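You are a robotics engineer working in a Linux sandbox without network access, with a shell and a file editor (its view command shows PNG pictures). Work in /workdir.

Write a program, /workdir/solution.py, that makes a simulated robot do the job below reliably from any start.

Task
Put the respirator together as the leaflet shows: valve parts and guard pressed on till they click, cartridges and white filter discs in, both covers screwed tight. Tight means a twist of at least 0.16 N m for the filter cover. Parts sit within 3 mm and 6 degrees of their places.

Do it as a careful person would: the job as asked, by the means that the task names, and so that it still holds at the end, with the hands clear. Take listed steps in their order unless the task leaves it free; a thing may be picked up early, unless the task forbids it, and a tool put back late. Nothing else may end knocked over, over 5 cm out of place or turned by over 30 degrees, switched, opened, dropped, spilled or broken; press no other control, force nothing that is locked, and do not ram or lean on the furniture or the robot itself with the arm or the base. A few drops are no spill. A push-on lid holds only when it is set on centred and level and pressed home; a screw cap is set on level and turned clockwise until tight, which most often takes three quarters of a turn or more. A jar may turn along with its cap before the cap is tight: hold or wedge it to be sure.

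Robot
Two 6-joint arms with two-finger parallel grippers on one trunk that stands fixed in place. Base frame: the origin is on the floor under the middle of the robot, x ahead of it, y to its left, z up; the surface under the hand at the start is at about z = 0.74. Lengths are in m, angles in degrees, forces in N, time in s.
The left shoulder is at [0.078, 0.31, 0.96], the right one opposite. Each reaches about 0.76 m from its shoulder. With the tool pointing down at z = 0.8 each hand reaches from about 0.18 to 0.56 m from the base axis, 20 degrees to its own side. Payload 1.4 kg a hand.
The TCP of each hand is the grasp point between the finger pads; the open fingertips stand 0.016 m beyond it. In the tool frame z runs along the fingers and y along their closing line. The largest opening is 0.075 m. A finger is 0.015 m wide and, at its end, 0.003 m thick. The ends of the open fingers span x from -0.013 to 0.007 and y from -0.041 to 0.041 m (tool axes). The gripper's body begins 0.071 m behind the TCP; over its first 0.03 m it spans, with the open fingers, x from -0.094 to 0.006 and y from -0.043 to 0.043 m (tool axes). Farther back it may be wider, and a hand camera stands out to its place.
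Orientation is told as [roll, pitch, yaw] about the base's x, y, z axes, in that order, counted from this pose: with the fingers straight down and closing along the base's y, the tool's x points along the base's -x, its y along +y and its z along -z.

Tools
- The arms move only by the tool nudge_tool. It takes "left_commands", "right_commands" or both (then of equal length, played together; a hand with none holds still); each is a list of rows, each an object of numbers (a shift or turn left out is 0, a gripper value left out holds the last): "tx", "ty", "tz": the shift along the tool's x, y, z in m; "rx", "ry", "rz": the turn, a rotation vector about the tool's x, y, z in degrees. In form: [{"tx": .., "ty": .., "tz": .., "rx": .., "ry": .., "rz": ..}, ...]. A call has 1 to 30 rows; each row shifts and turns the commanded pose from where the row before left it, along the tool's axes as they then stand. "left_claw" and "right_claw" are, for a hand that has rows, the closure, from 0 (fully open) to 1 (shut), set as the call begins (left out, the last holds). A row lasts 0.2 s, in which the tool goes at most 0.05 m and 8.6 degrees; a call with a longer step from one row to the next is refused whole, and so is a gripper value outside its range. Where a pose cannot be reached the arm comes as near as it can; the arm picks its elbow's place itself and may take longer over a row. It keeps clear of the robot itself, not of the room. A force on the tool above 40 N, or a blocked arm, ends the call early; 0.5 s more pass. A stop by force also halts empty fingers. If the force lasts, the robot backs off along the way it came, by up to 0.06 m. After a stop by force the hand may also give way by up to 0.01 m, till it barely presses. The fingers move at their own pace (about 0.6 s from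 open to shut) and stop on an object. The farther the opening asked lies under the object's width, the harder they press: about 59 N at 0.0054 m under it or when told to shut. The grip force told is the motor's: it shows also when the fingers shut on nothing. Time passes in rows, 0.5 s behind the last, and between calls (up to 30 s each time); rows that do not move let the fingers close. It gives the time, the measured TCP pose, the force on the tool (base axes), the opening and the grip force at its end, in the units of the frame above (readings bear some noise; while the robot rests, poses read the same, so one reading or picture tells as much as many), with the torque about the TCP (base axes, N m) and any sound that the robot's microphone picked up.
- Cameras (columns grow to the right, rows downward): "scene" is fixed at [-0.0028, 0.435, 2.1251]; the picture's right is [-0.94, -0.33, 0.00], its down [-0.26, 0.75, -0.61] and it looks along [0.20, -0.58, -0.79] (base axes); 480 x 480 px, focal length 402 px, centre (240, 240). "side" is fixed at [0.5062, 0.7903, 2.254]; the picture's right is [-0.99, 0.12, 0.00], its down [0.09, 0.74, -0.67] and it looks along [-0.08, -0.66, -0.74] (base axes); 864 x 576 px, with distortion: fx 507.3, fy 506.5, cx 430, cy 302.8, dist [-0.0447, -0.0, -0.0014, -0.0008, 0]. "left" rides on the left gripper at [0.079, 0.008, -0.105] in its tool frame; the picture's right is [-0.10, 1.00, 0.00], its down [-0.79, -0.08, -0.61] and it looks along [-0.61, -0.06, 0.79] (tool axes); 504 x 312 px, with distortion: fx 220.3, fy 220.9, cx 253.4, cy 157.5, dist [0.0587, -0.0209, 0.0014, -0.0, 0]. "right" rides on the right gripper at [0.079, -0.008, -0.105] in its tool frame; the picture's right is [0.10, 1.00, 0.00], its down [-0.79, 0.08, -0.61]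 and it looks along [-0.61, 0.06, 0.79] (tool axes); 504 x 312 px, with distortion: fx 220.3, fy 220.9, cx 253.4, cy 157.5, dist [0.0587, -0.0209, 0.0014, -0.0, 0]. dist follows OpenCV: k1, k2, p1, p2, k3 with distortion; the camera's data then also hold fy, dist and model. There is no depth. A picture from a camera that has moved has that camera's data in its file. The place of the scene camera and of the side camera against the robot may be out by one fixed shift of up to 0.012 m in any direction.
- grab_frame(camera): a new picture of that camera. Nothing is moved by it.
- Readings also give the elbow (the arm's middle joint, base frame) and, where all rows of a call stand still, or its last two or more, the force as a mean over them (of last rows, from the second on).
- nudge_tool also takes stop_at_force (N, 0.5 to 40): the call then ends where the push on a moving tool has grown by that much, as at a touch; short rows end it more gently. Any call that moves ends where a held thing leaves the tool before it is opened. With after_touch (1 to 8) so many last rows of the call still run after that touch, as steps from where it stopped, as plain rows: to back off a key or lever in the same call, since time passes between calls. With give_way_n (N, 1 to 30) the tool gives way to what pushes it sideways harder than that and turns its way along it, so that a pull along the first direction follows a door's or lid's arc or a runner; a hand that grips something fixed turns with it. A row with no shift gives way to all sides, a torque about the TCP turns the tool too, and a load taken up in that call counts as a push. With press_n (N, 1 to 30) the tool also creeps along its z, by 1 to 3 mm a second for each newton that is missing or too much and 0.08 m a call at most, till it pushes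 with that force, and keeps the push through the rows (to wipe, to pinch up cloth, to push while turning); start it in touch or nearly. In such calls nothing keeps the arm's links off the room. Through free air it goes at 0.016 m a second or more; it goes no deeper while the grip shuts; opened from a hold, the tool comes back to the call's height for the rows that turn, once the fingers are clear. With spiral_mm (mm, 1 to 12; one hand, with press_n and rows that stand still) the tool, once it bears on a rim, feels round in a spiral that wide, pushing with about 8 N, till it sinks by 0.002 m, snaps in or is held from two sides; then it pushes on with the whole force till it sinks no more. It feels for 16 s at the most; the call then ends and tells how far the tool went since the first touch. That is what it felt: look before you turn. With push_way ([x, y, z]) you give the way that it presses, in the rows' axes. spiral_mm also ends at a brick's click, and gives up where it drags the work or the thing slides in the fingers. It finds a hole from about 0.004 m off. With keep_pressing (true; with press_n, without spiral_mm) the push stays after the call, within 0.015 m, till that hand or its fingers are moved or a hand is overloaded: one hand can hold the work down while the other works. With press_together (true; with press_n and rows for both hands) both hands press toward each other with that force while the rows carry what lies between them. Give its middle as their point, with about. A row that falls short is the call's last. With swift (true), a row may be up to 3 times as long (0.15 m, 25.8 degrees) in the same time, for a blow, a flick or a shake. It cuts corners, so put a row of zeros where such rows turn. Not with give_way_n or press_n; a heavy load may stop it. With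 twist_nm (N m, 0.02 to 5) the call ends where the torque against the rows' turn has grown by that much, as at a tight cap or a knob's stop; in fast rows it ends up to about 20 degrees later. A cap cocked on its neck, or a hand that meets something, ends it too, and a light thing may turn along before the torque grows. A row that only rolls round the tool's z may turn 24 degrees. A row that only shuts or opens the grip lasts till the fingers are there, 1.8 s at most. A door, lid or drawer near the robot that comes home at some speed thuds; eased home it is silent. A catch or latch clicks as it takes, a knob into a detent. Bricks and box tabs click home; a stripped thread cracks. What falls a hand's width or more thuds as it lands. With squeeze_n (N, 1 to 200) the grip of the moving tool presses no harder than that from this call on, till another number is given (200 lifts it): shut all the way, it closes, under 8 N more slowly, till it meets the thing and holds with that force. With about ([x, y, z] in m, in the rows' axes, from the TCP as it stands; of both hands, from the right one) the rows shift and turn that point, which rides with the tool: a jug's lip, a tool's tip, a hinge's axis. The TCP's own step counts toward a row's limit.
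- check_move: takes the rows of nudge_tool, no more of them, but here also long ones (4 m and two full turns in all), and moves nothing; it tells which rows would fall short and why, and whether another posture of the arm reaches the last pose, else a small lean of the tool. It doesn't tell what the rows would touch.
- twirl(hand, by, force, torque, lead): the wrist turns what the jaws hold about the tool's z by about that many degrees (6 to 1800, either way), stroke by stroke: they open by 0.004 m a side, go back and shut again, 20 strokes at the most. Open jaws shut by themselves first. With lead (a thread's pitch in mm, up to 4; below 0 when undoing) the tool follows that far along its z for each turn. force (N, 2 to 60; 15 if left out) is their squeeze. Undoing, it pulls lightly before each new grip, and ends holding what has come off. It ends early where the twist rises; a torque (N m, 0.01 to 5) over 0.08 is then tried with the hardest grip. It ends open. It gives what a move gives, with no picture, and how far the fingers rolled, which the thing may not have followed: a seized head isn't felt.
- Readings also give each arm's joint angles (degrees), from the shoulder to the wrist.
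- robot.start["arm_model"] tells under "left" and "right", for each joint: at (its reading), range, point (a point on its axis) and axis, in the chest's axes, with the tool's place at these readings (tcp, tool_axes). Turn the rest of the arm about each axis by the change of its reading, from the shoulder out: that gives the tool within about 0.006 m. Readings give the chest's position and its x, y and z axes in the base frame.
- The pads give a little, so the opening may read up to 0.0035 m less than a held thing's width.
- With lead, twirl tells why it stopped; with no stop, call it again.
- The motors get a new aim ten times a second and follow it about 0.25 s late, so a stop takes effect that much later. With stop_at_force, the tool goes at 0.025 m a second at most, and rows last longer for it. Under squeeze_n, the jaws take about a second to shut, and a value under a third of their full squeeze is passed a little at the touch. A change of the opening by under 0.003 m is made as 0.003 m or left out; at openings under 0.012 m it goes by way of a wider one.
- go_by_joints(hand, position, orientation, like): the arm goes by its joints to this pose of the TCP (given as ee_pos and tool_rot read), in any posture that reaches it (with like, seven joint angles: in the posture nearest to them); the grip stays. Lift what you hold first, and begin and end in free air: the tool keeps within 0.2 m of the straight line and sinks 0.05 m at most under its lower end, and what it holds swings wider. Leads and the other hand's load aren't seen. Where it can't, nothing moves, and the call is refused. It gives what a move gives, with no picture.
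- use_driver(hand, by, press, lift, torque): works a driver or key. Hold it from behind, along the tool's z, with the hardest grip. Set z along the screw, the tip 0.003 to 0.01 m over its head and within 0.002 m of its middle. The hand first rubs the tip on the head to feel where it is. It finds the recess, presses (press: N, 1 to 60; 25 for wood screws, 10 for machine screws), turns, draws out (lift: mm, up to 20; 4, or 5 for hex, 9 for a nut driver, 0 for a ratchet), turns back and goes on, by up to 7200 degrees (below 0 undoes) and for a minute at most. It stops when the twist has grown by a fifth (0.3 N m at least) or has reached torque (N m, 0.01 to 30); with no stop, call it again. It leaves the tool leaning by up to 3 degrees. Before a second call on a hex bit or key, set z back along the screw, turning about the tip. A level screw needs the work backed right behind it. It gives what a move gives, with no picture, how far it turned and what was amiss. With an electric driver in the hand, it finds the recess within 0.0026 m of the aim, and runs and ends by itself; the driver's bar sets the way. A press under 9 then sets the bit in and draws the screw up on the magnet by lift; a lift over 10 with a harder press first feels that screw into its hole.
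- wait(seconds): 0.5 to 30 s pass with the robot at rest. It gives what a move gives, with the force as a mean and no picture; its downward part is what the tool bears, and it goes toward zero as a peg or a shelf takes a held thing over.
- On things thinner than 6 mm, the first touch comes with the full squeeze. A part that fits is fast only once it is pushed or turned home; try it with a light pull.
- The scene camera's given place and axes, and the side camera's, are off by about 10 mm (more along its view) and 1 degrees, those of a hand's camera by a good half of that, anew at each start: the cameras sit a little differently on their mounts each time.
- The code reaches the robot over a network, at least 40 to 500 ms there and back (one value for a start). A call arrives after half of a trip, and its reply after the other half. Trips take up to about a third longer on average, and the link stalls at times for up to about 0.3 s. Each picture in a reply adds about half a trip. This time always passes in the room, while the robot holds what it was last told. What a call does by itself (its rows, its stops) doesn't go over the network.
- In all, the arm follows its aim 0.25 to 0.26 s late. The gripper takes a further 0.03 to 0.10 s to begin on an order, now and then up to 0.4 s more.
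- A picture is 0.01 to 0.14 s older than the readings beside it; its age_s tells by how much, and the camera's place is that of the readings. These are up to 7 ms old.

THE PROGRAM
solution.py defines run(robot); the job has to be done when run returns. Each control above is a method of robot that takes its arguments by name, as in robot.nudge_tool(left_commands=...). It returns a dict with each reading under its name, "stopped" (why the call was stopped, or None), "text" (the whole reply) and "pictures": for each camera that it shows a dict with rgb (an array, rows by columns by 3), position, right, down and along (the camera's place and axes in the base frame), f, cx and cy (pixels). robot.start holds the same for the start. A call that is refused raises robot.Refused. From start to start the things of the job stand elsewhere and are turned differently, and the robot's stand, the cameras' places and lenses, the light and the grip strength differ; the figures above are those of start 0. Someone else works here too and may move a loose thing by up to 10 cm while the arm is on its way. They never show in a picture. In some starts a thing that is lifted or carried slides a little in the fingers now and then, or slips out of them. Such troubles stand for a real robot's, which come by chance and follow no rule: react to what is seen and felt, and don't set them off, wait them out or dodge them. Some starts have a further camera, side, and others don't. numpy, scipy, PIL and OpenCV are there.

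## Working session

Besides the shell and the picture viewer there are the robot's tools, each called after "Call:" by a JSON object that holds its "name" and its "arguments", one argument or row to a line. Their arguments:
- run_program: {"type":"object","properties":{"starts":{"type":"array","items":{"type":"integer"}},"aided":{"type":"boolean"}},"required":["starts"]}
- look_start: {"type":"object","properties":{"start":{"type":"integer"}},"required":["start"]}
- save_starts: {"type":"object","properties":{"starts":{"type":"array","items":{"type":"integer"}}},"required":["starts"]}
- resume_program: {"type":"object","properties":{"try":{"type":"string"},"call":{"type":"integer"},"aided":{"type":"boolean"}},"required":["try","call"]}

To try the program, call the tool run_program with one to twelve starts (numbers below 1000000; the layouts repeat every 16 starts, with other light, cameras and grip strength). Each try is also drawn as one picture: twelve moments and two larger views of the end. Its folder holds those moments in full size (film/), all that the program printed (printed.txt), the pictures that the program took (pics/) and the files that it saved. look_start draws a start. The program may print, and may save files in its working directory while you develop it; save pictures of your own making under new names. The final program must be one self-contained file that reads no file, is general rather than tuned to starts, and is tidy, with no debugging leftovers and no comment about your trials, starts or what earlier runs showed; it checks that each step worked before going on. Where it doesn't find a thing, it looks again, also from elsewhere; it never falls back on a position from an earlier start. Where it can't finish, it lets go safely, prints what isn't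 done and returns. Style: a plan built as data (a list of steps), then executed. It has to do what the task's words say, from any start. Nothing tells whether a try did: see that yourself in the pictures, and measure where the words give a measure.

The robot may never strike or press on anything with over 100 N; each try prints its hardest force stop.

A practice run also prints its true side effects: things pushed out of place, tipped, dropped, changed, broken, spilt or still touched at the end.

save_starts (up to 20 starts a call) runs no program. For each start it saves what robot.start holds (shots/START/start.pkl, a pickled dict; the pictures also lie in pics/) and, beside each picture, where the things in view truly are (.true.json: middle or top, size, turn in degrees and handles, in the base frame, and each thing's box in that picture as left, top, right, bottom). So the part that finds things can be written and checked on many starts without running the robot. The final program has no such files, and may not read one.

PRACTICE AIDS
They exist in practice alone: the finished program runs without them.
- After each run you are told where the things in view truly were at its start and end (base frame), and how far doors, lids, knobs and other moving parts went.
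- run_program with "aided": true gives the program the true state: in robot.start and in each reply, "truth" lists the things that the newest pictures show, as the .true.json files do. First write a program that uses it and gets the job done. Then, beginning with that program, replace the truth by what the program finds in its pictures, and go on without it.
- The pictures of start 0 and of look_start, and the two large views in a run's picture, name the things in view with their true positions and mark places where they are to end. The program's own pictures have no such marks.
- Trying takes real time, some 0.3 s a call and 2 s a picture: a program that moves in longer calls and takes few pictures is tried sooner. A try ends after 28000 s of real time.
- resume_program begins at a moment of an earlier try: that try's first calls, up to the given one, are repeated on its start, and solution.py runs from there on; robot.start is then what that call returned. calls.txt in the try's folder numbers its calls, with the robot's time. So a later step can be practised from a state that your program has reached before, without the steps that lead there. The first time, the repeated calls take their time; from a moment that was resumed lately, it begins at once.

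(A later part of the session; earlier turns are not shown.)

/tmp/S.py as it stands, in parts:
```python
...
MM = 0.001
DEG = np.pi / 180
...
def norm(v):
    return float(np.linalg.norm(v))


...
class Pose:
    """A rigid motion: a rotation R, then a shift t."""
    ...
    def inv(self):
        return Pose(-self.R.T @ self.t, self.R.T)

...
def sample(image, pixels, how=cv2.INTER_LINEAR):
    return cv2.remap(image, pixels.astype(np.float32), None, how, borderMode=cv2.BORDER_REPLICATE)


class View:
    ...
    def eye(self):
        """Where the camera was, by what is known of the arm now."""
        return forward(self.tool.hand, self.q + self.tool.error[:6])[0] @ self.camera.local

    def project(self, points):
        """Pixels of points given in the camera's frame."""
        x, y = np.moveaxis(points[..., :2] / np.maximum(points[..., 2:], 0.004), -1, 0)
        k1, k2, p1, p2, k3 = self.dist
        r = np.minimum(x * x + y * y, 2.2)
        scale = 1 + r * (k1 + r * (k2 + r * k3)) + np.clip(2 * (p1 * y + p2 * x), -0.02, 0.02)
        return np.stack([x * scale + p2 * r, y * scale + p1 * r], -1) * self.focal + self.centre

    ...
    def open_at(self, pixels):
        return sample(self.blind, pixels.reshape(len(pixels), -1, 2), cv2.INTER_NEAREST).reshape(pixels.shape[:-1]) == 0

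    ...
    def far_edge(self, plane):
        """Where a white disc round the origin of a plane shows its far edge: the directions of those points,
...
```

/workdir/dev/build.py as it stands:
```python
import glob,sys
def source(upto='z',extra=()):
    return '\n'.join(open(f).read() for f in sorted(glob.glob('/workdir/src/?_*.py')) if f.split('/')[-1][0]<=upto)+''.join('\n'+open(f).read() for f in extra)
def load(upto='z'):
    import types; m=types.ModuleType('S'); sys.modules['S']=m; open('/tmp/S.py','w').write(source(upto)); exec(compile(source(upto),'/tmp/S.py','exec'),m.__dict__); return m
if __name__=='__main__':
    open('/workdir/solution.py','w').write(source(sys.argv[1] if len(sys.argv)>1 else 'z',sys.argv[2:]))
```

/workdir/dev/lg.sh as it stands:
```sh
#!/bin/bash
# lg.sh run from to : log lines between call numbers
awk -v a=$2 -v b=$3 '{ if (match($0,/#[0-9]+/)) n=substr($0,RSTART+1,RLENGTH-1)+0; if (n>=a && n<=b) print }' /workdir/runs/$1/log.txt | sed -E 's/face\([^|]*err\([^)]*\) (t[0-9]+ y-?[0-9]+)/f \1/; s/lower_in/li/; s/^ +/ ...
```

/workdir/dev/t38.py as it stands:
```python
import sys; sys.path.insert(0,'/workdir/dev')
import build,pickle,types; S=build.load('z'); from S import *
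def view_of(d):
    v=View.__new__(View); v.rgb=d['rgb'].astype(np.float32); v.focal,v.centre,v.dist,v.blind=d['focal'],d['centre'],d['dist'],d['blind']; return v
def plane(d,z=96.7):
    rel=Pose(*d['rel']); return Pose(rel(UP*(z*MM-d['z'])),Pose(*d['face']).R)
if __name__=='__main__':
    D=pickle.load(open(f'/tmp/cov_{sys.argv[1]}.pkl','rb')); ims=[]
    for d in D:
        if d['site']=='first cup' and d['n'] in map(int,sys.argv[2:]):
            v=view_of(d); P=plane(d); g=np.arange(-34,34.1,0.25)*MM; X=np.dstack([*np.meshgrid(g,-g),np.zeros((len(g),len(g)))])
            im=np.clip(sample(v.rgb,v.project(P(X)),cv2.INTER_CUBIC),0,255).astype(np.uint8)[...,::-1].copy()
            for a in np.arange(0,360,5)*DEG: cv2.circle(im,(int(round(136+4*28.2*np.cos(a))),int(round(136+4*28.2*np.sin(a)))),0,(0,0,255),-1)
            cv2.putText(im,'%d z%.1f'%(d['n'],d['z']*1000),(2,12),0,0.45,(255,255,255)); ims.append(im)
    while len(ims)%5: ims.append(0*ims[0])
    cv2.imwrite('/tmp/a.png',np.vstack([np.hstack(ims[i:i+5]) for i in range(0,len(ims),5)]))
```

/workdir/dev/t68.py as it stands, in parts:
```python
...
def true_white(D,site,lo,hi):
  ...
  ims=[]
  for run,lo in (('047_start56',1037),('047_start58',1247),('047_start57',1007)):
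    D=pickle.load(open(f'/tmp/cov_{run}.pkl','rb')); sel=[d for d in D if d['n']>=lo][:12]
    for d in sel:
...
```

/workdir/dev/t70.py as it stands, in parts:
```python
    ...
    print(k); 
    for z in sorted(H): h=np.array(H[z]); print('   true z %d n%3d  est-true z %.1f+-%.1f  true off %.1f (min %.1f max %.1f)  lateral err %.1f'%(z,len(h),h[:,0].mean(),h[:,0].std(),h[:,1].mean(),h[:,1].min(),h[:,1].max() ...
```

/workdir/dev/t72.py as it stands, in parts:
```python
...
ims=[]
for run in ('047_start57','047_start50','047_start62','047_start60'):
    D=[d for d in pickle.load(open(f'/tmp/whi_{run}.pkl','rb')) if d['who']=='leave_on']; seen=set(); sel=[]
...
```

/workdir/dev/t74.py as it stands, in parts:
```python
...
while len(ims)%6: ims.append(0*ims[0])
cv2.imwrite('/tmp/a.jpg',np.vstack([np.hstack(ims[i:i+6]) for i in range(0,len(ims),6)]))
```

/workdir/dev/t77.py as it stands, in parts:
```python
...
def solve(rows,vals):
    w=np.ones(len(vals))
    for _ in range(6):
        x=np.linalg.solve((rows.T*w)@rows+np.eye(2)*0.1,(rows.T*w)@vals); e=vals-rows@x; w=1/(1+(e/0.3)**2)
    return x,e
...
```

```bash
cd /workdir/dev; ./lg.sh 048_start56 1120 1157 200 | grep -v -E "^ (trim|sink|line_up)|nudge_tool"; python3 t73.py 048_start56 | cut -c1-260
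```

```text
#1123 come_round:1622 l cove on(-0.4 -0.5 69.8) t0.0 true(1.2 -1.0 69.5) t0 y7 s81 | cove on(0.5 -0.5 69.4) t0.3 true(0.4 0.3 69.5) t0 y146 s100 F(-2 2 1) w74.9
 #1124 come_round F(-4.8 4.0 0.4) Tz -0.03 moved(-0.5 0.5 0.1) yaw 0 w69.2 g8
 #1127 sweep F(1.5 -1.9 2.1) Tz 0.01 moved(-0.4 -1.4 0.4) yaw 3 w68.4 g27
 #1128 relax F(-1.1 -0.1 -1.2) Tz -0.01 moved(-0.3 0.2 0.2) yaw 0
>> #1128 undo test 0.12 stopped in row 3 (left hand): the torque grew by the amount 
#1130 sweep:2356 l cove on(-0.4 -0.5 69.8) t0.1 true(-0.1 0.0 69.5) t0 y8 s83 | cove on(0.5 -0.5 69.4) t0.3 true(-0.8 -0.4 69.5) t0 y147 s15!,16!,95 F(-3 2 -1) w68.4
 #1131 sweep F(3.4 -2.7 2.6) Tz 0.02 moved(0.5 -0.9 0.2) yaw 1 w68.4 g26
 #1132 relax F(-3.2 2.5 -1.0) Tz 0.00 moved(-0.5 0.4 0.1) yaw 0
>> #1132 undo test 0.17 stopped in row 3 (left hand): the torque grew by the amount 
#1134 sweep:2356 l cove on(-0.4 -0.5 69.8) t0.1 true(0.1 -0.8 69.5) t0 y8 s83 | cove on(0.6 -0.4 69.4) t0.3 true(0.6 -0.4 69.5) t0 y146 s97 F(-3 2 -1) w68.4
 #1135 sweep F(4.1 -4.2 2.3) Tz 0.03 moved(0.0 -1.5 -0.1) yaw 2 w68.4 g27
 #1136 relax F(1.8 -1.6 -1.2) Tz -0.05 moved(-0.3 0.3 0.2) yaw 0
>> #1136 undo test 0.22 stopped in row 3 (left hand): the torque grew by the amount 
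#1138 sweep:2356 l cove on(-0.4 -0.5 69.8) t0.1 true(0.1 -0.7 69.5) t0 y8 s84 | cove on(0.6 -0.4 69.4) t0.3 true(-0.1 -0.7 69.5) t0 y147 s43!,53!,91 F(4 -4 1) w68.4
 #1139 sweep F(1.8 -2.1 0.8) Tz 0.05 moved(-0.3 -1.3 -0.0) yaw 1 w68.4 g26
 #1140 relax F(-3.0 2.5 -1.2) Tz 0.00 moved(-0.3 0.3 0.0) yaw 0
>> #1140 undo test 0.28 stopped in row 3 (left hand): the torque grew by the amount 
#1142 sweep:2356 l cove on(-0.4 -0.5 69.8) t0.1 true(0.1 -0.5 69.5) t1 y8 s82 | cove on(0.6 -0.4 69.4) t0.3 true(0.4 -1.8 68.5) t1 y147 s93 F(-4 3 -1) w68.4
 #1143 sweep F(5.4 -4.0 3.7) Tz -0.05 moved(-1.6 -4.9 0.2) yaw 155 w68.4 g26
 #1144 relax F(-2.3 2.8 0.6) Tz -0.03 moved(-0.7 -0.6 0.2) yaw 0
 #1145 steady F(-0.6 0.1 0.1) Tz -0.09 moved(0.7 -0.1 0.3) yaw -0 w69.5 g3
>> #1153 stroke left lean 0 162 deg, turned 558 fork 76 t=2658 real=2838
 #1154 sweep F(6.7 -5.2 0.5) Tz 0.06 moved(2.2 2.0 -1.2) yaw -160 w74.9 g0
#1157 stroke:1989 l cove on(-0.4 -0.5 71.5) t0.1 true(0.4 0.1 69.5) t1 y159 s88 | cove on(0.6 -0.4 69.4) t0.3 true(0.1 0.4 69.5) t1 y146 s95 F(6 -4 0) w74.9
048_start56 
  829 [stop  -40 d4.4 T0.09 dF1.5 Tz-0.17] [stop   -6 d9.3 T0.19 dF0.7 Tz-0.09] 
  1045 [stop  -54 d6.0 T0.11 dF0.7 Tz-0.12] [stop   -1 d7.4 T0.14 dF0.8 Tz-0.09] 
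  1127 [stop    3 d1.4 T0.02 dF0.1 Tz0.01] [stop    1 d3.0 T0.04 dF-0.0 Tz0.02] [stop    2 d5.4 T0.08 dF1.9 Tz0.03] [stop    1 d7.6 T0.11 dF1.6 Tz0.05] 
  1699 [stop  -42 d10.7 T0.17 dF-1.7 Tz-0.14]
```

```bash
cd /workdir/dev; export OMP_NUM_THREADS=1; cat > t79.py <<'E'
"""t79.py run n...: rectified sights with the points found"""
from t38 import *
def tile(w,d):
    v=view_of(w); P=Pose(*w['plane']); g=np.arange(-36,36.1,0.2)*MM; X=np.dstack([*np.meshgrid(g,-g),np.zeros((len(g),len(g)))]); c=len(g)//2; eye=P.inv().t
    im=np.clip(255*(np.maximum(sample(v.rgb,v.project(P(X)),cv2.INTER_CUBIC),0)/255)**0.75,0,255).astype(np.uint8)[...,::-1].copy()
    ways,r,al=v.far_edge(P)
    for p in ways*r[:,None]: cv2.circle(im,(int(round(c+5*p[0])),int(round(c-5*p[1]))),1,(0,0,255),-1)
    cv2.putText(im,'%d %s a%.0f'%(d['n'],d['state'],np.degrees(np.arctan2(norm(eye[:2]),eye[2]))),(2,14),0,0.5,(255,255,255)); cv2.putText(im,str(np.round(d['true'],1)),(2,352),0,0.5,(0,255,255)); return im
if __name__=='__main__':
    rows=[]
    for spec in sys.argv[1:]:
        run,ks=spec.split(':'); D=pickle.load(open(f'/workdir/runs/{run}/sights.pkl','rb'))
        for k in ks.split(','): d=D[int(k)]; rows.append(np.vstack([tile(w,d) for w in d['views']]))
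    cv2.imwrite('/tmp/a.jpg',np.hstack(rows))
E
python3 t79.py 048_start56:3,4,13,14
```

```text
(no output)
```

View /tmp/a.jpg

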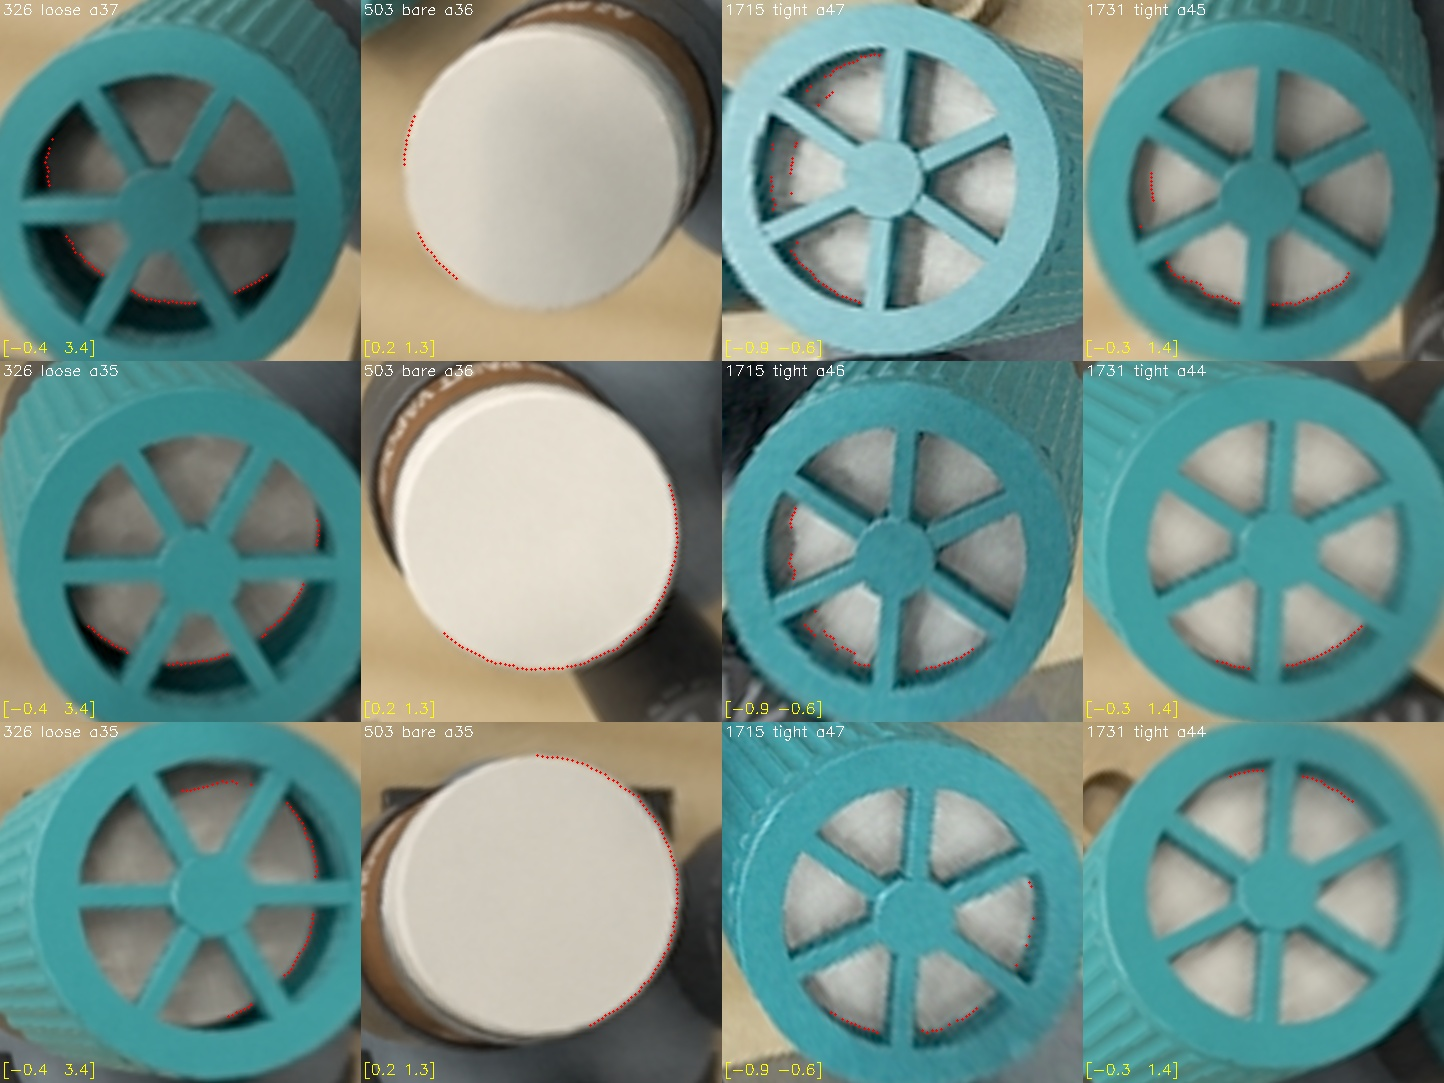

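```bash
cd /workdir/dev; export OMP_NUM_THREADS=1; cat > t80.py <<'E'
from t68 import *
def edges(v,plane):
    sight=np.arctan2(*-plane.inv().t[1::-1]); angles,radii=sight+np.arange(-80,81,2)*DEG,np.arange(21,35,0.1)
    ways=np.c_[np.cos(angles),np.sin(angles),0*angles]; px=v.project(plane(ways[:,None]*radii[:,None]*MM)); col=gaussian_filter1d(sample(v.rgb,px,cv2.INTER_CUBIC),3,axis=1)
    i,e=np.arange(len(ways)),np.gradient(col.min(2),axis=1)[:,14:-16].argmin(1)+14; r,g,b=col[i,e-13].T; bey=col[i[:,None],e[:,None]+np.arange(16),2].min(1)
    ok=v.open_at(px).all(1)&(r>0.8*g); eye=plane.inv().t
    return (angles-sight)[ok],radii[e[ok]],(bey/b)[ok],norm(eye[:2])/eye[2],ways[ok,:2]
if __name__=='__main__':
  D=pickle.load(open('/workdir/runs/048_start56/sights.pkl','rb'))
  for d in D:
    for w in d['views'] if d['state']=='tight' else ():
        a,r,q,t,_=edges(view_of(w),Pose(*w['plane'])); A=np.c_[1+0*a,np.cos(a)]; wt=np.ones(len(a))
        for s in (1,.5,.3,.2,.2): x=np.linalg.solve((A.T*wt)@A,(A.T*wt)@r); wt=1/(1+((r-A@x)/s)**2)
        print(d['n'],'R %.1f g %.1f'%(x[0],x[1]/t),'ratio',np.percentile(q,[5,25,50,75]).round(2))
  for run in ('047_start56','047_start58','047_start57','047_start50','047_start59'):
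    D=pickle.load(open(f'/tmp/cov_{run}.pkl','rb'))
    for d in [d for d in D if d['z']<0.0708][::3]:
        P=plane(d,d['z']*1000+28.6); a,r,q,t,ways=edges(view_of(d),P); tr=true_white(D,d['site'],d['n']-40,d['n']+60)
        if len(a)<15: continue
        gap=25.3+2.2*t*np.cos(a)-(27.5+ways@tr); big=gap>1.3
        print(run[-2:],d['n'],'tan %.1f'%t,'n',len(a),'crescent pts',big.sum(),'ratio',np.percentile(q[big],[25,50,75]).round(2) if big.sum()>3 else '','err %.1f'%np.median((r-27.5-ways@tr)[big]) if big.sum()>3 else '','rest',np.percentile(q[~big],[5,50]).round(2))
E
python3 t80.py 2>&1 | cut -c1-150
```

```text
848 R 26.2 g -0.3 ratio [0.34 0.42 0.48 0.51]
848 R 21.7 g 4.3 ratio [0.36 0.45 0.51 0.54]
848 R 25.9 g 0.3 ratio [0.45 0.54 0.61 0.7 ]
1064 R 25.6 g 0.4 ratio [0.37 0.43 0.48 0.52]
1064 R 25.6 g 0.2 ratio [0.36 0.44 0.51 0.58]
1064 R 25.9 g 0.3 ratio [0.47 0.56 0.67 0.75]
1530 R 21.5 g 4.2 ratio [0.33 0.37 0.45 0.53]
1530 R 25.8 g 0.0 ratio [0.44 0.51 0.63 0.72]
1530 R 25.9 g 0.7 ratio [0.49 0.62 0.71 0.76]
1715 R 25.8 g 0.2 ratio [0.42 0.46 0.5  0.54]
1715 R 26.1 g -0.4 ratio [0.38 0.47 0.5  0.58]
1715 R 26.2 g -0.0 ratio [0.45 0.56 0.62 0.67]
1731 R 26.3 g -1.1 ratio [0.3  0.37 0.47 0.56]
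1731 R 25.7 g 0.6 ratio [0.48 0.53 0.66 0.79]
1731 R 25.7 g 1.0 ratio [0.52 0.59 0.73 0.78]
56 1215 tan 0.7 n 59 crescent pts 11 ratio [0.08 0.12 0.18] err -1.1 rest [0.14 0.34]
56 1237 tan 0.9 n 54 crescent pts 26 ratio [0.09 0.14 0.17] err -0.6 rest [0.1  0.35]
58 1413 tan 0.7 n 59 crescent pts 0 ratio   rest [0.7  0.78]
58 1437 tan 0.8 n 55 crescent pts 0 ratio   rest [0.6  0.74]
57 1174 tan 0.8 n 59 crescent pts 0 ratio   rest [0.65 0.75]
57 1187 tan 1.1 n 56 crescent pts 0 ratio   rest [0.68 0.8 ]
50 1575 tan 0.7 n 63 crescent pts 0 ratio   rest [0.71 0.82]
50 1616 tan 1.0 n 36 crescent pts 0 ratio   rest [0.53 0.6 ]
59 1205 tan 0.9 n 19 crescent pts 0 ratio   rest [0.57 0.63]
```

```bash
cd /workdir; wc -l src/*; cat src/i_job.py
```

```text
   146 src/a_geom.py
   162 src/b_shapes.py
   195 src/c_filter.py
   230 src/d_sight.py
   130 src/e_find.py
   204 src/f_move.py
   238 src/g_scene.py
   245 src/h_plan.py
   608 src/i_job.py
  2158 total

# ---------------------------------------------------------------- handling the parts

CREEP = doubt(0.4, 0.4)                         # how a held part may shift between two looks
SLIP = doubt((2, 1, 3), (3, 8, 3))              # how it may slip in the fingers
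SLIDE = doubt((1, 1, 0.15), (0.2, 0.2, 1))      # how the facepiece may slide when it is touched
PRESS_FORCES = (9, 14, 19, 24, 28, 32, 35, 38)
CLICKING = ("seat", "orange", "guard", "blue")
# Where to try a part that does not go in: so many mm outward from the arm, and to the left.
TRIALS = ((0, 0), (0, 0), (-1.1, 0), (1.1, 0), (0, 1.3), (0, -1.3), (-1.6, 1.5), (-1.6, -1.5), (1.6, 1.5), (1.6, -1.5))
THREAD, PITCH = 720 * DEG, 3 * MM
TIGHT_TWIST = 0.3                               # N m, well over the 0.16 asked for
TIGHT_HEIGHT = 69.5                             # mm, of the foot of a cover that is screwed home
FORK_GIVE = 7 * MM                              # how far the other hand gives way under the twist of a tight cover
WHITE_TOP, WHITE_RADIUS = 98.1, 27.5            # mm, of a white disc's edge as it shows from above
BARE_OFF, COVERED_OFF, TIGHT_OFF = 1.5, 2.2, 2.6    # mm that a white disc may lie off, with room for later shifts


def has_lost(arm):
    return arm.held and arm.tool.opening < 0.3 * HANDLING[arm.held.kind].width * MM


def watch(scene, arm, *parts):
    """Looks how the held part sits, and whether these others are still about where they were thought to be."""
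    if has_lost(arm):
        raise Trouble(f"the {NAMES[arm.held.kind]} has slipped out")
    if arm.held:
        arm.held.loosen(CREEP)
    shown = scene.look(arm)
    for part in parts + (arm.held,):
        found = scene.view.found.get(part)
        if found is None or shown[part] is None or shown[part] and found.mean() > 0.66:
            continue
        before, held = scene.belief.snapshot(), part is arm.held
        (part if held else part.parent or part).loosen(SLIP if held else doubt((4, 4, 0.3), (0.3, 0.3, 5)))
        if not scene.view.measure(part, least=0.72 if held else 0.58, count=1.15 * found.sum()):
            scene.belief.restore(before)
            if held and not shown[part]:
                continue
            if found.mean() < 0.4 and not shown[part]:
                raise Trouble(f"the {NAMES[part.kind]} has moved")
        part.missed = 0


def take_aim(scene, arm, thing, aim, point, within):
    """Looks and turns the wrist by turns, until the shoulder alone would swing a point of the hand to the aim."""
    for _ in range(4):
        watch(scene, arm, thing)
        if arm.line_up(aim(), point, within):
            return


def come_round(scene, grip):
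    """From just above a part, comes down round it and grips it. Fingers that land on it go up and try anew."""
    arm, part, how = grip.arm, grip.part, grip.how
    clear = how.top - how.low
    for _ in range(3):
        arm.trim(grip_pose(grip, clear + 5), TIP, 1.5 * MM, 3 * MM, tries=4)
        take_aim(scene, arm, part, lambda: grip_pose(grip, clear - 1), TIP, min(how.gap / 4, 1.2) * MM)
        arm.sink(grip_pose(grip, clear - 2), TIP)
        for up in np.linspace(clear - 2, 0, int((clear - 2) / 8) + 2)[1:]:
            if arm.trim(grip_pose(grip, up), TIP, MM, (3 if up else 1.2) * MM, tries=3 if up else 5)[2] < -4 * MM:
                break
        watch(scene, arm, part)
        if norm(arm.miss(grip_pose(grip), TIP)) < 3.5 * MM:
            arm.send(still=9, opening=0, squeeze_n=how.squeeze)
            if not 0.35 * how.width < arm.tool.opening / MM < how.width + 4:
                break
            return
    part.missed += 1
    raise Trouble("the fingers do not get round the " + NAMES[part.kind])


def take(scene, grip):
    """Goes to a part, grips it and lifts it."""
    arm, part, how = grip.arm, grip.part, grip.how
    scene.park(scene.arms[OTHER[arm.hand]])
    arm.release = min((how.width + 2 * how.gap) * MM, FULL_OPENING)
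    part.fumbled.append((arm.hand, grip.heading, grip.lean))
    arm.travel(grip_pose(grip), opening=arm.release)
    watch(scene, arm, part)
    for up, pace in ((35, 1), (8, 0.3)):
        arm.line(short_of(grip, up), pace=pace)
        watch(scene, arm, part)
    come_round(scene, grip)
    part.hand_to(arm.tool)
    part.loosen(doubt((0.7, 1.5, 0.7), 3 if how.width < 35 else 1))
    arm.held, part.site, part.fumbled = part, None, []
    watch(scene, arm)
    arm.rise(arm.tool.pose.t[2] + 0.055, pace=0.4)
    watch(scene, arm)


def let_go(scene, arm, opening, onto):
    arm.relax()
    part, arm.held, arm.release = arm.held, None, opening
    part.hand_to(onto)
    arm.send(still=5, opening=opening)


def put_down(scene, arm, pose, z=HOVER_Z):
    """Sets the held part down on the board, with the hand at this pose."""
    part, inward = arm.held, np.r_[arm.pivot - pose.t[:2], 0] / arm.distance(pose.t)
    pose = max((pose.shifted(inward * way * MM) for way in range(0, 21, 4)),
               key=lambda each: min(arm.slack(each.shifted(12 * MM * UP)), 1))
    arm.travel(pose, z, pace=0.6)
    watch(scene, arm)
    arm.line(pose.shifted(12 * MM * UP), pace=0.5)
    watch(scene, arm)
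    for up in (5, 0, -3):
        arm.trim(pose.shifted(up * MM * UP), TIP, 1.5 * MM, tries=3)
    let_go(scene, arm, arm.release, None)
    part.loosen(doubt(3, 12 if abs(part.pose.R[2, 2]) < 0.99 else 4))
    scene.level(part, BOARD_Z)
    arm.rise()
    watch(scene, arm, part)


def unload(scene, arm, taker):
    """Frees a hand: the facepiece goes back to its place, another part to where 'taker' reaches it."""
    if arm.held is scene.face:
        put_down(scene, arm, scene.face_stood @ scene.face.local.inv(), arm.tool.pose.t[2])
    else:
        put_down(scene, arm, holding(arm, arm.held.local, *choose_rest(scene, arm, taker)))


def free_hands(scene):
    """Puts down what a hand still holds, after looking for what has moved."""
    for arm in scene.arms.values():
        if arm.held:
            if arm.held is not scene.face:
                scene.survey([part for part in scene.belief.parts if part.parent is None])
            unload(scene, arm, arm)


def make_handy(scene, sites, limit):
    """Moves the facepiece to where the arms reach these sites with ease."""
    for _ in range(3):
        shift = choose_shift(scene, sites, limit)
        if not shift:
            return
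        grip, goal = shift
        scene.face_stood = scene.face.pose
        take(scene, grip)
        put_down(scene, grip.arm, goal @ scene.face.local.inv(), grip.arm.tool.pose.t[2])


def place_on(scene, part, site):
    """How far a part is off the axis of a site, and the height of its foot, in mm."""
    off = (part.against(scene.face)[0].t - SITES[site]) / MM
    return norm(off[:2]), off[2]


def lower_in(scene, arm, site):
    """Brings the held part over a site and lowers it until it rests there."""
    part, face = arm.held, scene.face
    how = HANDLING[part.kind]
    near, inside = min(how.above, how.entry + 5), max(how.entry - 3, how.seated - 1)
    landing = (how.entry + how.seated) / 2

    def at(z, aside=(0, 0)):
        point = face.pose(SITES[site] + UP * z * MM)
        return holding(arm, part.local, point + rot(UP * arm.bearing(point)) @ [*aside, 0] * MM)

    def descend(start, end, aside=(0, 0)):
        for z in np.linspace(start, end, int(np.ceil((start - end) / 5)) + 1)[1:]:
            miss = arm.trim(at(z, aside), part.local.t, 0.7 * MM, (2 if z > how.seated else 1) * MM, tries=3)
            watch(scene, arm, face)
            if miss[2] < -3 * MM:
                return

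    def short(up):
        return arm.over(at(landing), part.local.t, at(how.above + up)(part.local.t))

    def tilt():
        """By how many mm one side of the part will land before the other, if only shoulder and wrist move."""
        landed = arm.over(arm.tool.pose, part.local.t, at(landing)(part.local.t)) @ part.local
        return norm(landed.R[:2, 2]) * 2 * RADIUS[part.kind] / MM

    arm.travel(at(how.above))
    watch(scene, arm, face)
    for up, pace in ((20, 1), (6, 0.25)):
        arm.line(short(up), pace=pace)
        watch(scene, arm, face)
    for last in (False, False, True):
        for _ in range(3):
            if tilt() > 1:
                arm.turn_joints(arm.tool.joints_for(short(6))[0] - arm.tool.q, part.local.t)
                watch(scene, arm, face)
        if part.missed > 2:
            raise Trouble(f"the {NAMES[part.kind]} has slipped")
        if how.above > near:
            arm.trim(at(how.above + 1), part.local.t, over=2.5 * MM)
            watch(scene, arm, face)
            descend(how.above, near + 4)
        if last or tilt() < 2.2:
            break
        arm.trim(at(how.above + 6), part.local.t, 2 * MM, 3 * MM, tries=3)
    for aside in TRIALS:
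        arm.trim(at(near, aside), part.local.t, 2 * MM, 2.5 * MM, tries=4)
        take_aim(scene, arm, face, lambda: at(how.entry, aside), part.local.t, 0.45 * MM)
        arm.sink(at(inside), part.local.t)
        watch(scene, arm, face)
        if part.kind == "white":
            return
        entered = place_on(scene, part, site)[1] < how.entry - 1
        if entered:
            descend(max(inside, how.seated), how.seated)
        if entered or part.kind not in RUBBER:
            for command in [arm.pushing(arm.tool.q, part.local.t, -force * UP) for force in (3, 5)]:
                arm.send_exactly(command)
            face.loosen(0.4 * SLIDE)
            watch(scene, arm, face)
        height = place_on(scene, part, site)[1]
        if height < how.seated + how.leeway:
            return
        if part.kind in RUBBER and 1 < abs(height - how.entry) < 6:     # it stands on the pin, which tells its height
            part.loosen(doubt(2, 0))
            scene.belief.observe(part, face, Pose(UP * how.entry * MM, part.against(face)[0].R), np.eye(6)[2:3] / (0.6 * MM))
            watch(scene, arm, face)
        arm.relax()
    raise Trouble(f"the {NAMES[part.kind]} does not go into its place")


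def press_home(scene, arm, site):
    """Pushes harder and harder until it clicks. The push slants toward the facepiece's middle, lest it tip."""
    part, clicks = arm.held, scene.clicks
    if HANDLING[part.kind].squeeze < 20:
        arm.send(still=5, opening=0, squeeze_n=20)
    q, start = arm.tool.q, arm.tool.pose.t
    way = -UP - 0.2 * scene.face.pose.R @ SITES[site] / norm(SITES[site]) * (site in CUPS)
    force = 5
    for more in PRESS_FORCES:
        stop = arm.send([arm.pushing(q, part.local.t, way * each) for each in np.linspace(force, more, 4)[1:]],
                        still=3, may_stop=True)
        force = more * (not stop)
        if stop or scene.clicks > clicks or norm(arm.tool.pose.t - start) > 0.025:
            break
    if force:
        arm.send([arm.pushing(q, part.local.t, way * each) for each in np.linspace(force, 0, 6)[1:]], still=2, may_stop=True)
    scene.face.loosen(3 * SLIDE)
    if scene.clicks == clicks:
        raise Trouble(f"the {NAMES[part.kind]} did not click")


def sweep(arm, start, centre, angle, push=0, step=STROKE_STEP, **options):
    """Turns the hand from a pose about the upright through a point, pushing down with so many N."""
    q, lag, commands = arm.tool.q, 0, []
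    for part in np.linspace(0, angle, int(np.ceil(abs(angle) / step - 0.01)) + 1)[1:]:
        turn = rot(UP * part)
        before, q = q, arm.tool.joints_for(Pose(centre + turn @ (start.t - centre), turn @ start.R))[0]
        lag = np.clip(lag + 2 * (q - before), -JOINT_LAG, JOINT_LAG)
        commands.append(arm.pushing(q + lag, TIP, -push * UP))
    return arm.send(commands, still=2, pace=1.12, **options)


def catch_thread(scene, arm, site):
    """An easy grip lets the cover settle level; after a first little turn it stays on."""
    cover = arm.held
    arm.send(still=4, opening=0, squeeze_n=TURNING.squeeze)
    cover.loosen(doubt(0.7, 2))
    watch(scene, arm, scene.face)
    cover.turned = 44 * DEG
    sweep(arm, arm.tool.pose, cover.pose.t, -cover.turned, push=4, step=4 * DEG)
    scene.face.loosen(doubt((2, 2, 0.15), (0.2, 0.2, 3)))


def disown(part, why, sigmas=doubt(4, 6)):
    """Takes it that a part only lies loose on the facepiece."""
    part.hand_to(None)
    part.loosen(sigmas)
    part.site, part.firm = None, False
    raise Trouble(f"the {NAMES[part.kind]} {why}")


def sight_white(scene, site):
    """Sights the far edge of the white disc at a site from three sides; under a cover, through its windows."""
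    face, cover = scene.face, next((cover for cover in scene.covers if cover.site == site), None)
    place = face.pose(SITES[site])
    arm = min(scene.arms.values(), key=lambda arm: arm.distance(place))
    scene.park(scene.arms[OTHER[arm.hand]])
    poses = [at_site(scene, site, 128 * MM, arm.bearing(place) + turn * DEG, 20 if cover and cover.tight else 10)
             for turn in range(-70, 71, 10)]
    poses = [pose for pose in (arm.raised(pose, 0) for pose in poses) if arm.slack(pose) > 1]
    if not poses:
        raise Trouble("no view of the white filter disc")
    sights = []
    for pose in poses[0], poses[len(poses) // 2], poses[-1]:
        arm.travel(pose, opening=FULL_OPENING)
        arm.line(pose, pace=0.5)
        watch(scene, arm, cover or face)
        top = SITES[site] + UP * WHITE_TOP * MM
        if cover:
            top = cover.local.t + UP * ((WHITE_TOP - TIGHT_HEIGHT) * MM - max(THREAD - cover.turned, 0) / (2 * np.pi) * PITCH)
        sights.append(scene.view.far_edge(face.against(arm.tool.camera)[0] @ Pose(top)))
    arm.rise()
    return sights


def white_offset(sights):
    """How far a white disc lies off its site, in mm along the facepiece's x and y. Besides, it may look too wide,
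    and too far along the sight, in all sights or in one."""
    rows = np.vstack([np.c_[3 * ways, np.full(len(ways), 0.4), np.outer(ways @ along, np.r_[0.7, 0.35 * own])]
                      for (ways, _, along), own in zip(sights, np.eye(len(sights)))])
    values = np.concatenate([radii for _, radii, _ in sights]) - WHITE_RADIUS
    solution = np.zeros(rows.shape[1])
    for scale in (3, 2, 1, 0.5, 0.35, 0.35, 0.35):
        weighted = rows.T / 0.5 ** 2 / (1 + ((values - rows @ solution) / scale) ** 2)
        solution = np.linalg.solve(weighted @ rows + np.eye(len(solution)), weighted @ values)
    return 3 * solution[:2]


def check_white(scene, white, allowed):
    """Measures where a white disc lies. One that is too far off is laid bare, to be laid anew;
    each time that happens a little more is allowed, up to the task's 3 mm."""
    site, offset = white.site, white_offset(sight_white(scene, white.site))
    white.restart(Pose(SITES[site] + np.r_[offset, HANDLING["white"].seated] * MM), doubt(0, 0), scene.face)
    if norm(offset) > np.interp(white.relaid, [0, 6], [allowed, 3]):
        white.relaid += 1
        for cover in scene.covers:
            if cover.site == site:
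                take_off(scene, cover)
        disown(white, f"lies {norm(offset):.1f} mm off the middle", doubt((2, 2, 0.3), 0.3))


def check_whites(scene, step):
    scene.survey([scene.face] + scene.covers)
    for cover in scene.covers:
        white = next(part for part in scene.fitted(cover.site) if part.kind == "white")
        check_white(scene, white, TIGHT_OFF if cover.tight else COVERED_OFF)
    scene.checked = sum(cover.tight for cover in scene.covers)


def leave_on(scene, arm, site):
    """Lets go of the part at a site and checks that it sits there."""
    part, face = arm.held, scene.face
    how = HANDLING[part.kind]
    let_go(scene, arm, min((how.width + 10) * MM, FULL_OPENING), face)
    seated = Pose(SITES[site] + UP * how.seated * MM, turn_onto(part.local.R[:, 2], UP) @ part.local.R)
    part.restart(seated, doubt((3, 3, 0.4), 0.3) if part.kind == "white" else doubt((0.6, 0.6, 3), 2), face)
    face.loosen(SLIDE)
    part.site, part.missed = site, 0
    watch(scene, arm, face)
    arm.rise()
    watch(scene, arm, face)
    off, height = place_on(scene, part, site)
    if part.kind in CLICKING:
        part.restart(seated, doubt(0, 0), face)
    elif part.kind == "cover" and off < 4 and height < how.seated + 6:
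        part.restart(seated, doubt((0.2, 0.2, 1), 0.2), face)
    elif part.kind == "white" and off < 5 and part.missed < 2:
        check_white(scene, part, BARE_OFF)
    elif part.missed > 1 or off > 2.4 or height > how.seated + how.leeway:
        disown(part, "does not sit in its place")
    else:
        part.restart(Pose([*part.local.t[:2], seated.t[2]]), doubt(0, 0), face)
    part.firm = part.kind != "cover"


def fit(scene, step):
    """Fits one part of a kind, or at least brings it nearer to that."""
    free = [site for site in step.sites if all(part.kind != step.kind for part in scene.fitted(site))]
    scene.checked = -1
    free_hands(scene)
    scene.survey([part for part in scene.parts if not part.site and (part.seen or part.kind in (step.kind, "facepiece"))])
    scene.settle()
    for cover in scene.belief.parts if step.kind == "white" else ():
        if cover.kind == "cover" and not cover.site and cover.pose.t[2] > BOARD_Z + 0.05:
            grip = choose_grip(scene, [cover], ())
            take(scene, grip)
            unload(scene, grip.arm, grip.arm)
    make_handy(scene, step.sites, 0.5 if any(part.kind == "white" and part.site for part in scene.parts) else 0.468)
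    grip = choose_grip(scene, [part for part in scene.parts if part.kind == step.kind and not part.site], free)
    take(scene, grip)
    arm, part, how = grip.arm, grip.part, grip.how
    axis = part.local.R[:, 2]
    handy = part.missed < 3 and abs(axis[1]) < 0.2 and -3 < np.arctan2(-axis[0], -axis[2]) / DEG < how.steepest + 5
    sites = [site for site in free if handy and serves(scene, arm, part.local, how, site) > 0]
    if not sites:
        places = np.array([scene.face.pose(SITES[site]) for site in free])
        return unload(scene, arm, min(scene.arms.values(), key=lambda each: each.distance(places).min()))
    site = min(sites, key=lambda site: arm.distance(scene.face.pose(SITES[site])))
    scene.park(scene.arms[OTHER[arm.hand]])
    lower_in(scene, arm, site)
    if step.finish:
        step.finish(scene, arm, site)
    leave_on(scene, arm, site)


def leave_fork(scene, holder):
    """Draws a hand that lies low and flat back before it rises."""
    pose = holder.tool.pose
    if pose.R[2, 2] > -0.75 and pose.t[2] < HOVER_Z - 0.03 and not holder.held:
        back = -pose.R[:, 2] * [1, 1, 0]
        holder.send([Pose(0.05 * back / norm(back) + 0.015 * UP) @ holder.command], pace=0.3, may_stop=True)


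def set_fork(scene, holder, fork, cover):
    """Slides a hand's open fingers round a cover from the side, without gripping it."""
    holder.release = FULL_OPENING
    holder.travel(fork_pose(scene, *fork, 60), opening=FULL_OPENING)
    for back, pace in ((60, 0.7), (30, 0.4), (12, 0.2), (0, 0.2)):
        holder.line(fork_pose(scene, *fork, back), pace=pace)
        if back:
            watch(scene, holder, cover)
        holder.line_up(fork_pose(scene, *fork, back), TIP, 0.8 * MM, holder.tool.pose.R[:, 1:2].T)
    if norm(holder.miss(fork_pose(scene, *fork), TIP)) > 12 * MM:
        raise Trouble("the fork does not get round the cover")


def steady(holder):
    """Closes the fork lightly, so that the facepiece does not rock, and its white discs hop, when the other
    hand lets go."""
    holder.send(still=5, opening=0, squeeze_n=2, may_stop=True)
    if holder.tool.opening < 58 * MM:
        raise Trouble("the fork has lost the cover")


def stroke(scene, strokes, cover, other, hard, undo=False):
    """Grips a cover, turns it, lets go and rises. Returns the angle, and the count of signs that it is tight:
    the twist ended the turn, and then did so again or made the other hand give way."""
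    arm, holder, face = strokes.arm, strokes.holder, scene.face
    first, last = (strokes.last, strokes.first) if undo else (strokes.first, strokes.last)
    grip = Grip(0, arm, cover, None, TURNING, first, strokes.lean)
    ready = grip_pose(grip, TURNING.top - TURNING.low + 9)
    back = rotvec(arm.tool.pose.R @ ready.R.T)[2]
    if abs(back) > 10 * DEG:
        turn, centre = rot(UP * back), ready(TIP)
        sweep(arm, Pose(centre + turn @ (ready.t - centre), turn @ ready.R), centre, -back, step=8 * DEG)
    arm.line(short_of(grip, 9), pace=0.4)
    watch(scene, arm, cover)
    come_round(scene, grip)
    if hard:
        arm.send(still=4, opening=0, squeeze_n=30)
        holder.send(still=3, opening=FULL_OPENING)      # a closed fork would undo the other cover
        if holder.miss(fork_pose(scene, *strokes.fork), TIP) @ holder.tool.pose.R[:, 2] > 4 * MM:
            holder.line(fork_pose(scene, *strokes.fork), pace=0.2)
    start, gripped, forked = arm.tool.pose, cover.against(arm.tool)[0], other.against(holder.tool)[0]
    braced, angle, stops, turn, step = holder.tool.pose, 0, 0, last - first, STROKE_STEP
    while stops < 2 and abs(turn) > 15 * DEG:
        stop = sweep(arm, arm.tool.pose, arm.tool.pose(gripped.t), turn, 4, step, may_stop=True,
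                     **{} if undo else {"twist_nm": TIGHT_TWIST})
        arm.relax()
        angle, twisted = -rotvec(arm.tool.pose.R @ start.R.T)[2], "torque" in str(stop)
        if (twisted or stops) and abs(braced.inv()(holder.tool.pose(TIP))[1]) > FORK_GIVE:
            stops = 2
        elif twisted:
            stops, turn, step = stops + 1, max(last - first + angle, -22 * DEG), 2 * DEG
        else:
            stops = turn = 0
    if abs(angle) < 15 * DEG and not stops:
        raise Trouble("the hand does not turn")
    cover.turned, cover.tight = cover.turned + angle, False
    cover.loosen(doubt((0, 0, abs(angle) / (2 * np.pi) * PITCH / MM), 0))
    face.loosen(doubt((8, 8, 0.5), (0.5, 0.5, 6)))
    scene.belief.observe(cover, arm.tool, gripped, np.eye(6)[:2] / MM)
    scene.belief.observe(other, holder.tool, forked, np.eye(6)[1:2] / (4 * MM))
    if hard:
        steady(holder)
    arm.send(still=4, opening=FULL_OPENING)
    clear = arm.tool.pose
    for up in (8, 16, 25):
        arm.trim(clear.shifted(UP * up * MM), TIP, 2 * MM, 4 * MM, tries=2)
    return angle, stops


def get_set(scene, covers):
    """Brings one hand over one of these covers. The other hand forks round the other cover, which keeps
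    the facepiece from turning along."""
    free_hands(scene)
    scene.survey([scene.face] + scene.covers)
    plans = [(choose_strokes(scene, cover.site), cover) for cover in covers]
    if not any(plan[0] for plan in plans):
        make_handy(scene, CUPS, 0.44)
        raise Trouble("the facepiece had to be moved for the hands to get at the cover")
    strokes, cover = min((plan for plan in plans if plan[0]), key=lambda plan: plan[0].score)
    other = next(each for each in scene.covers if each is not cover)
    scene.park(strokes.holder)
    strokes.arm.release = FULL_OPENING
    strokes.arm.travel(at_site(scene, cover.site, TURNING_Z, strokes.first, strokes.lean), opening=FULL_OPENING)
    watch(scene, strokes.arm, cover, other)
    set_fork(scene, strokes.holder, strokes.fork, other)
    steady(strokes.holder)
    return strokes, cover, other


def stand_down(scene, strokes):
    strokes.arm.rise()
    strokes.holder.send(still=4, opening=FULL_OPENING)
    scene.level(scene.face, BOARD_Z)
    leave_fork(scene, strokes.holder)
    scene.park(strokes.holder)


def unscrew(scene, strokes, cover, other):
    """Turns a cover back until it lies loose."""
    hard = cover.turned > 90 * DEG
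    while cover.turned > -45 * DEG:
        stroke(scene, strokes, cover, other, hard, undo=True)
        hard = False
    stand_down(scene, strokes)
    cover.hand_to(None)
    cover.loosen(doubt(1.5, 2))
    cover.site = None


def take_off(scene, cover):
    unscrew(scene, *get_set(scene, [cover]))


def tighten(scene, step):
    """Screws a cover on, stroke by stroke, until the twist is there and it sits low."""
    strokes, cover, other = get_set(scene, [cover for cover in scene.covers if not cover.tight])
    stops = 0
    while stops < 2 and cover.turned < THREAD + 400 * DEG:
        angle, stopped = stroke(scene, strokes, cover, other, cover.turned + strokes.first - strokes.last > THREAD - 20 * DEG)
        stops = stopped and stopped + stops * (angle < 25 * DEG)
    watch(scene, strokes.arm, cover)
    cover.turned = min(cover.turned, THREAD)
    if place_on(scene, cover, cover.site)[1] > TIGHT_HEIGHT + 3.5:
        unscrew(scene, strokes, cover, other)
        raise Trouble("the cover was not straight on its thread")
    if stops < 2:
        raise Trouble("the cover does not come tight")
    cover.restart(Pose(SITES[cover.site] + UP * TIGHT_HEIGHT * MM), doubt((0.2, 0.2, 0.7), 0.2), scene.face)
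    cover.turned, cover.tight = THREAD, True
    stand_down(scene, strokes)


def recover(scene):
    """Brings both hands into free air, holding only what they still have."""
    scene.face.loosen(3 * SLIDE)
    for arm in sorted(scene.arms.values(), key=lambda arm: arm.tool.pose.R[2, 2]):
        if has_lost(arm):
            arm.held.hand_to(None)
            arm.held.seen, arm.held = 0, None
        if not arm.held and arm.tool.pose.t[2] < HOVER_Z - 0.012:
            arm.send(still=5, opening=arm.release, may_stop=True)
        leave_fork(scene, arm)
        arm.rise()


# ---------------------------------------------------------------- the job

def find(scene, step):
    scene.board, scene.ground = find_furniture(scene.survey([scene.face], least=2 * len(LOOKOUTS)))
    scene.survey(scene.parts)


def done(scene, step):
    if step.skill is find:
        return scene.board is not None
    if step.skill is check_whites:
        return scene.checked >= step.count
    fitted = [part for part in scene.parts if part.kind == step.kind and part.site]
    return sum(part.tight or step.skill is fit for part in fitted) >= step.count


Step = namedtuple("Step", "text skill kind sites count finish", defaults=(None,) * 4)
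PLAN = [
    Step("find the facepiece and the parts", find),
    Step("press the valve seat into the small port", fit, "seat", PORT, 1, press_home),
    Step("press the orange disc onto the seat's pin", fit, "orange", PORT, 1, press_home),
    Step("press the guard on", fit, "guard", PORT, 1, press_home),
    Step("press a blue disc onto the pin in one cup", fit, "blue", CUPS, 1, press_home),
    Step("press a blue disc onto the pin in the other cup", fit, "blue", CUPS, 2, press_home),
    Step("put one cartridge in", fit, "cartridge", CUPS, 1),
    Step("put the other cartridge in", fit, "cartridge", CUPS, 2),
    Step("lay a white disc on one cartridge", fit, "white", CUPS, 1),
    Step("lay a white disc on the other cartridge", fit, "white", CUPS, 2),
    Step("set one cover on", fit, "cover", CUPS, 1, catch_thread),
    Step("set the other cover on", fit, "cover", CUPS, 2, catch_thread),
    Step("see that the white discs lie centred under the covers", check_whites, count=0),
    Step("screw one cover tight", tighten, "cover", CUPS, 1),
    Step("see that the white discs have stayed centred", check_whites, count=1),
    Step("screw the other cover tight", tighten, "cover", CUPS, 2),
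    Step("see that the white discs are still centred", check_whites, count=2),
]
TRIES = 12


def attempt(scene, text, skill, *arguments):
    try:
        skill(scene, *arguments)
    except (Trouble, scene.robot.Refused) as trouble:
        print(f"{text}: {trouble}")
        return False
    return True


def run(robot):
    scene, tries = Scene(robot), dict.fromkeys(PLAN, 0)
    while True:
        step = next((step for step in PLAN if not done(scene, step)), None)
        if step is None or tries[step] == TRIES:
            break
        tries[step] += 1
        if not attempt(scene, step.text, step.skill, step):
            any(attempt(scene, "get clear", recover) for _ in range(3))
    for arm in scene.arms.values():
        for _ in range(3):
            if arm.held:
                attempt(scene, "put down what is in hand", unload, arm, arm)
        attempt(scene, "draw back", Scene.park, arm)
    left = [step.text for step in PLAN if not done(scene, step)]
    if scene.pops:
        left.append("keep the valve parts clicked in (one was heard to pop)")
    print("Not done: " + "; ".join(left) if left else "The respirator is put together.")
```

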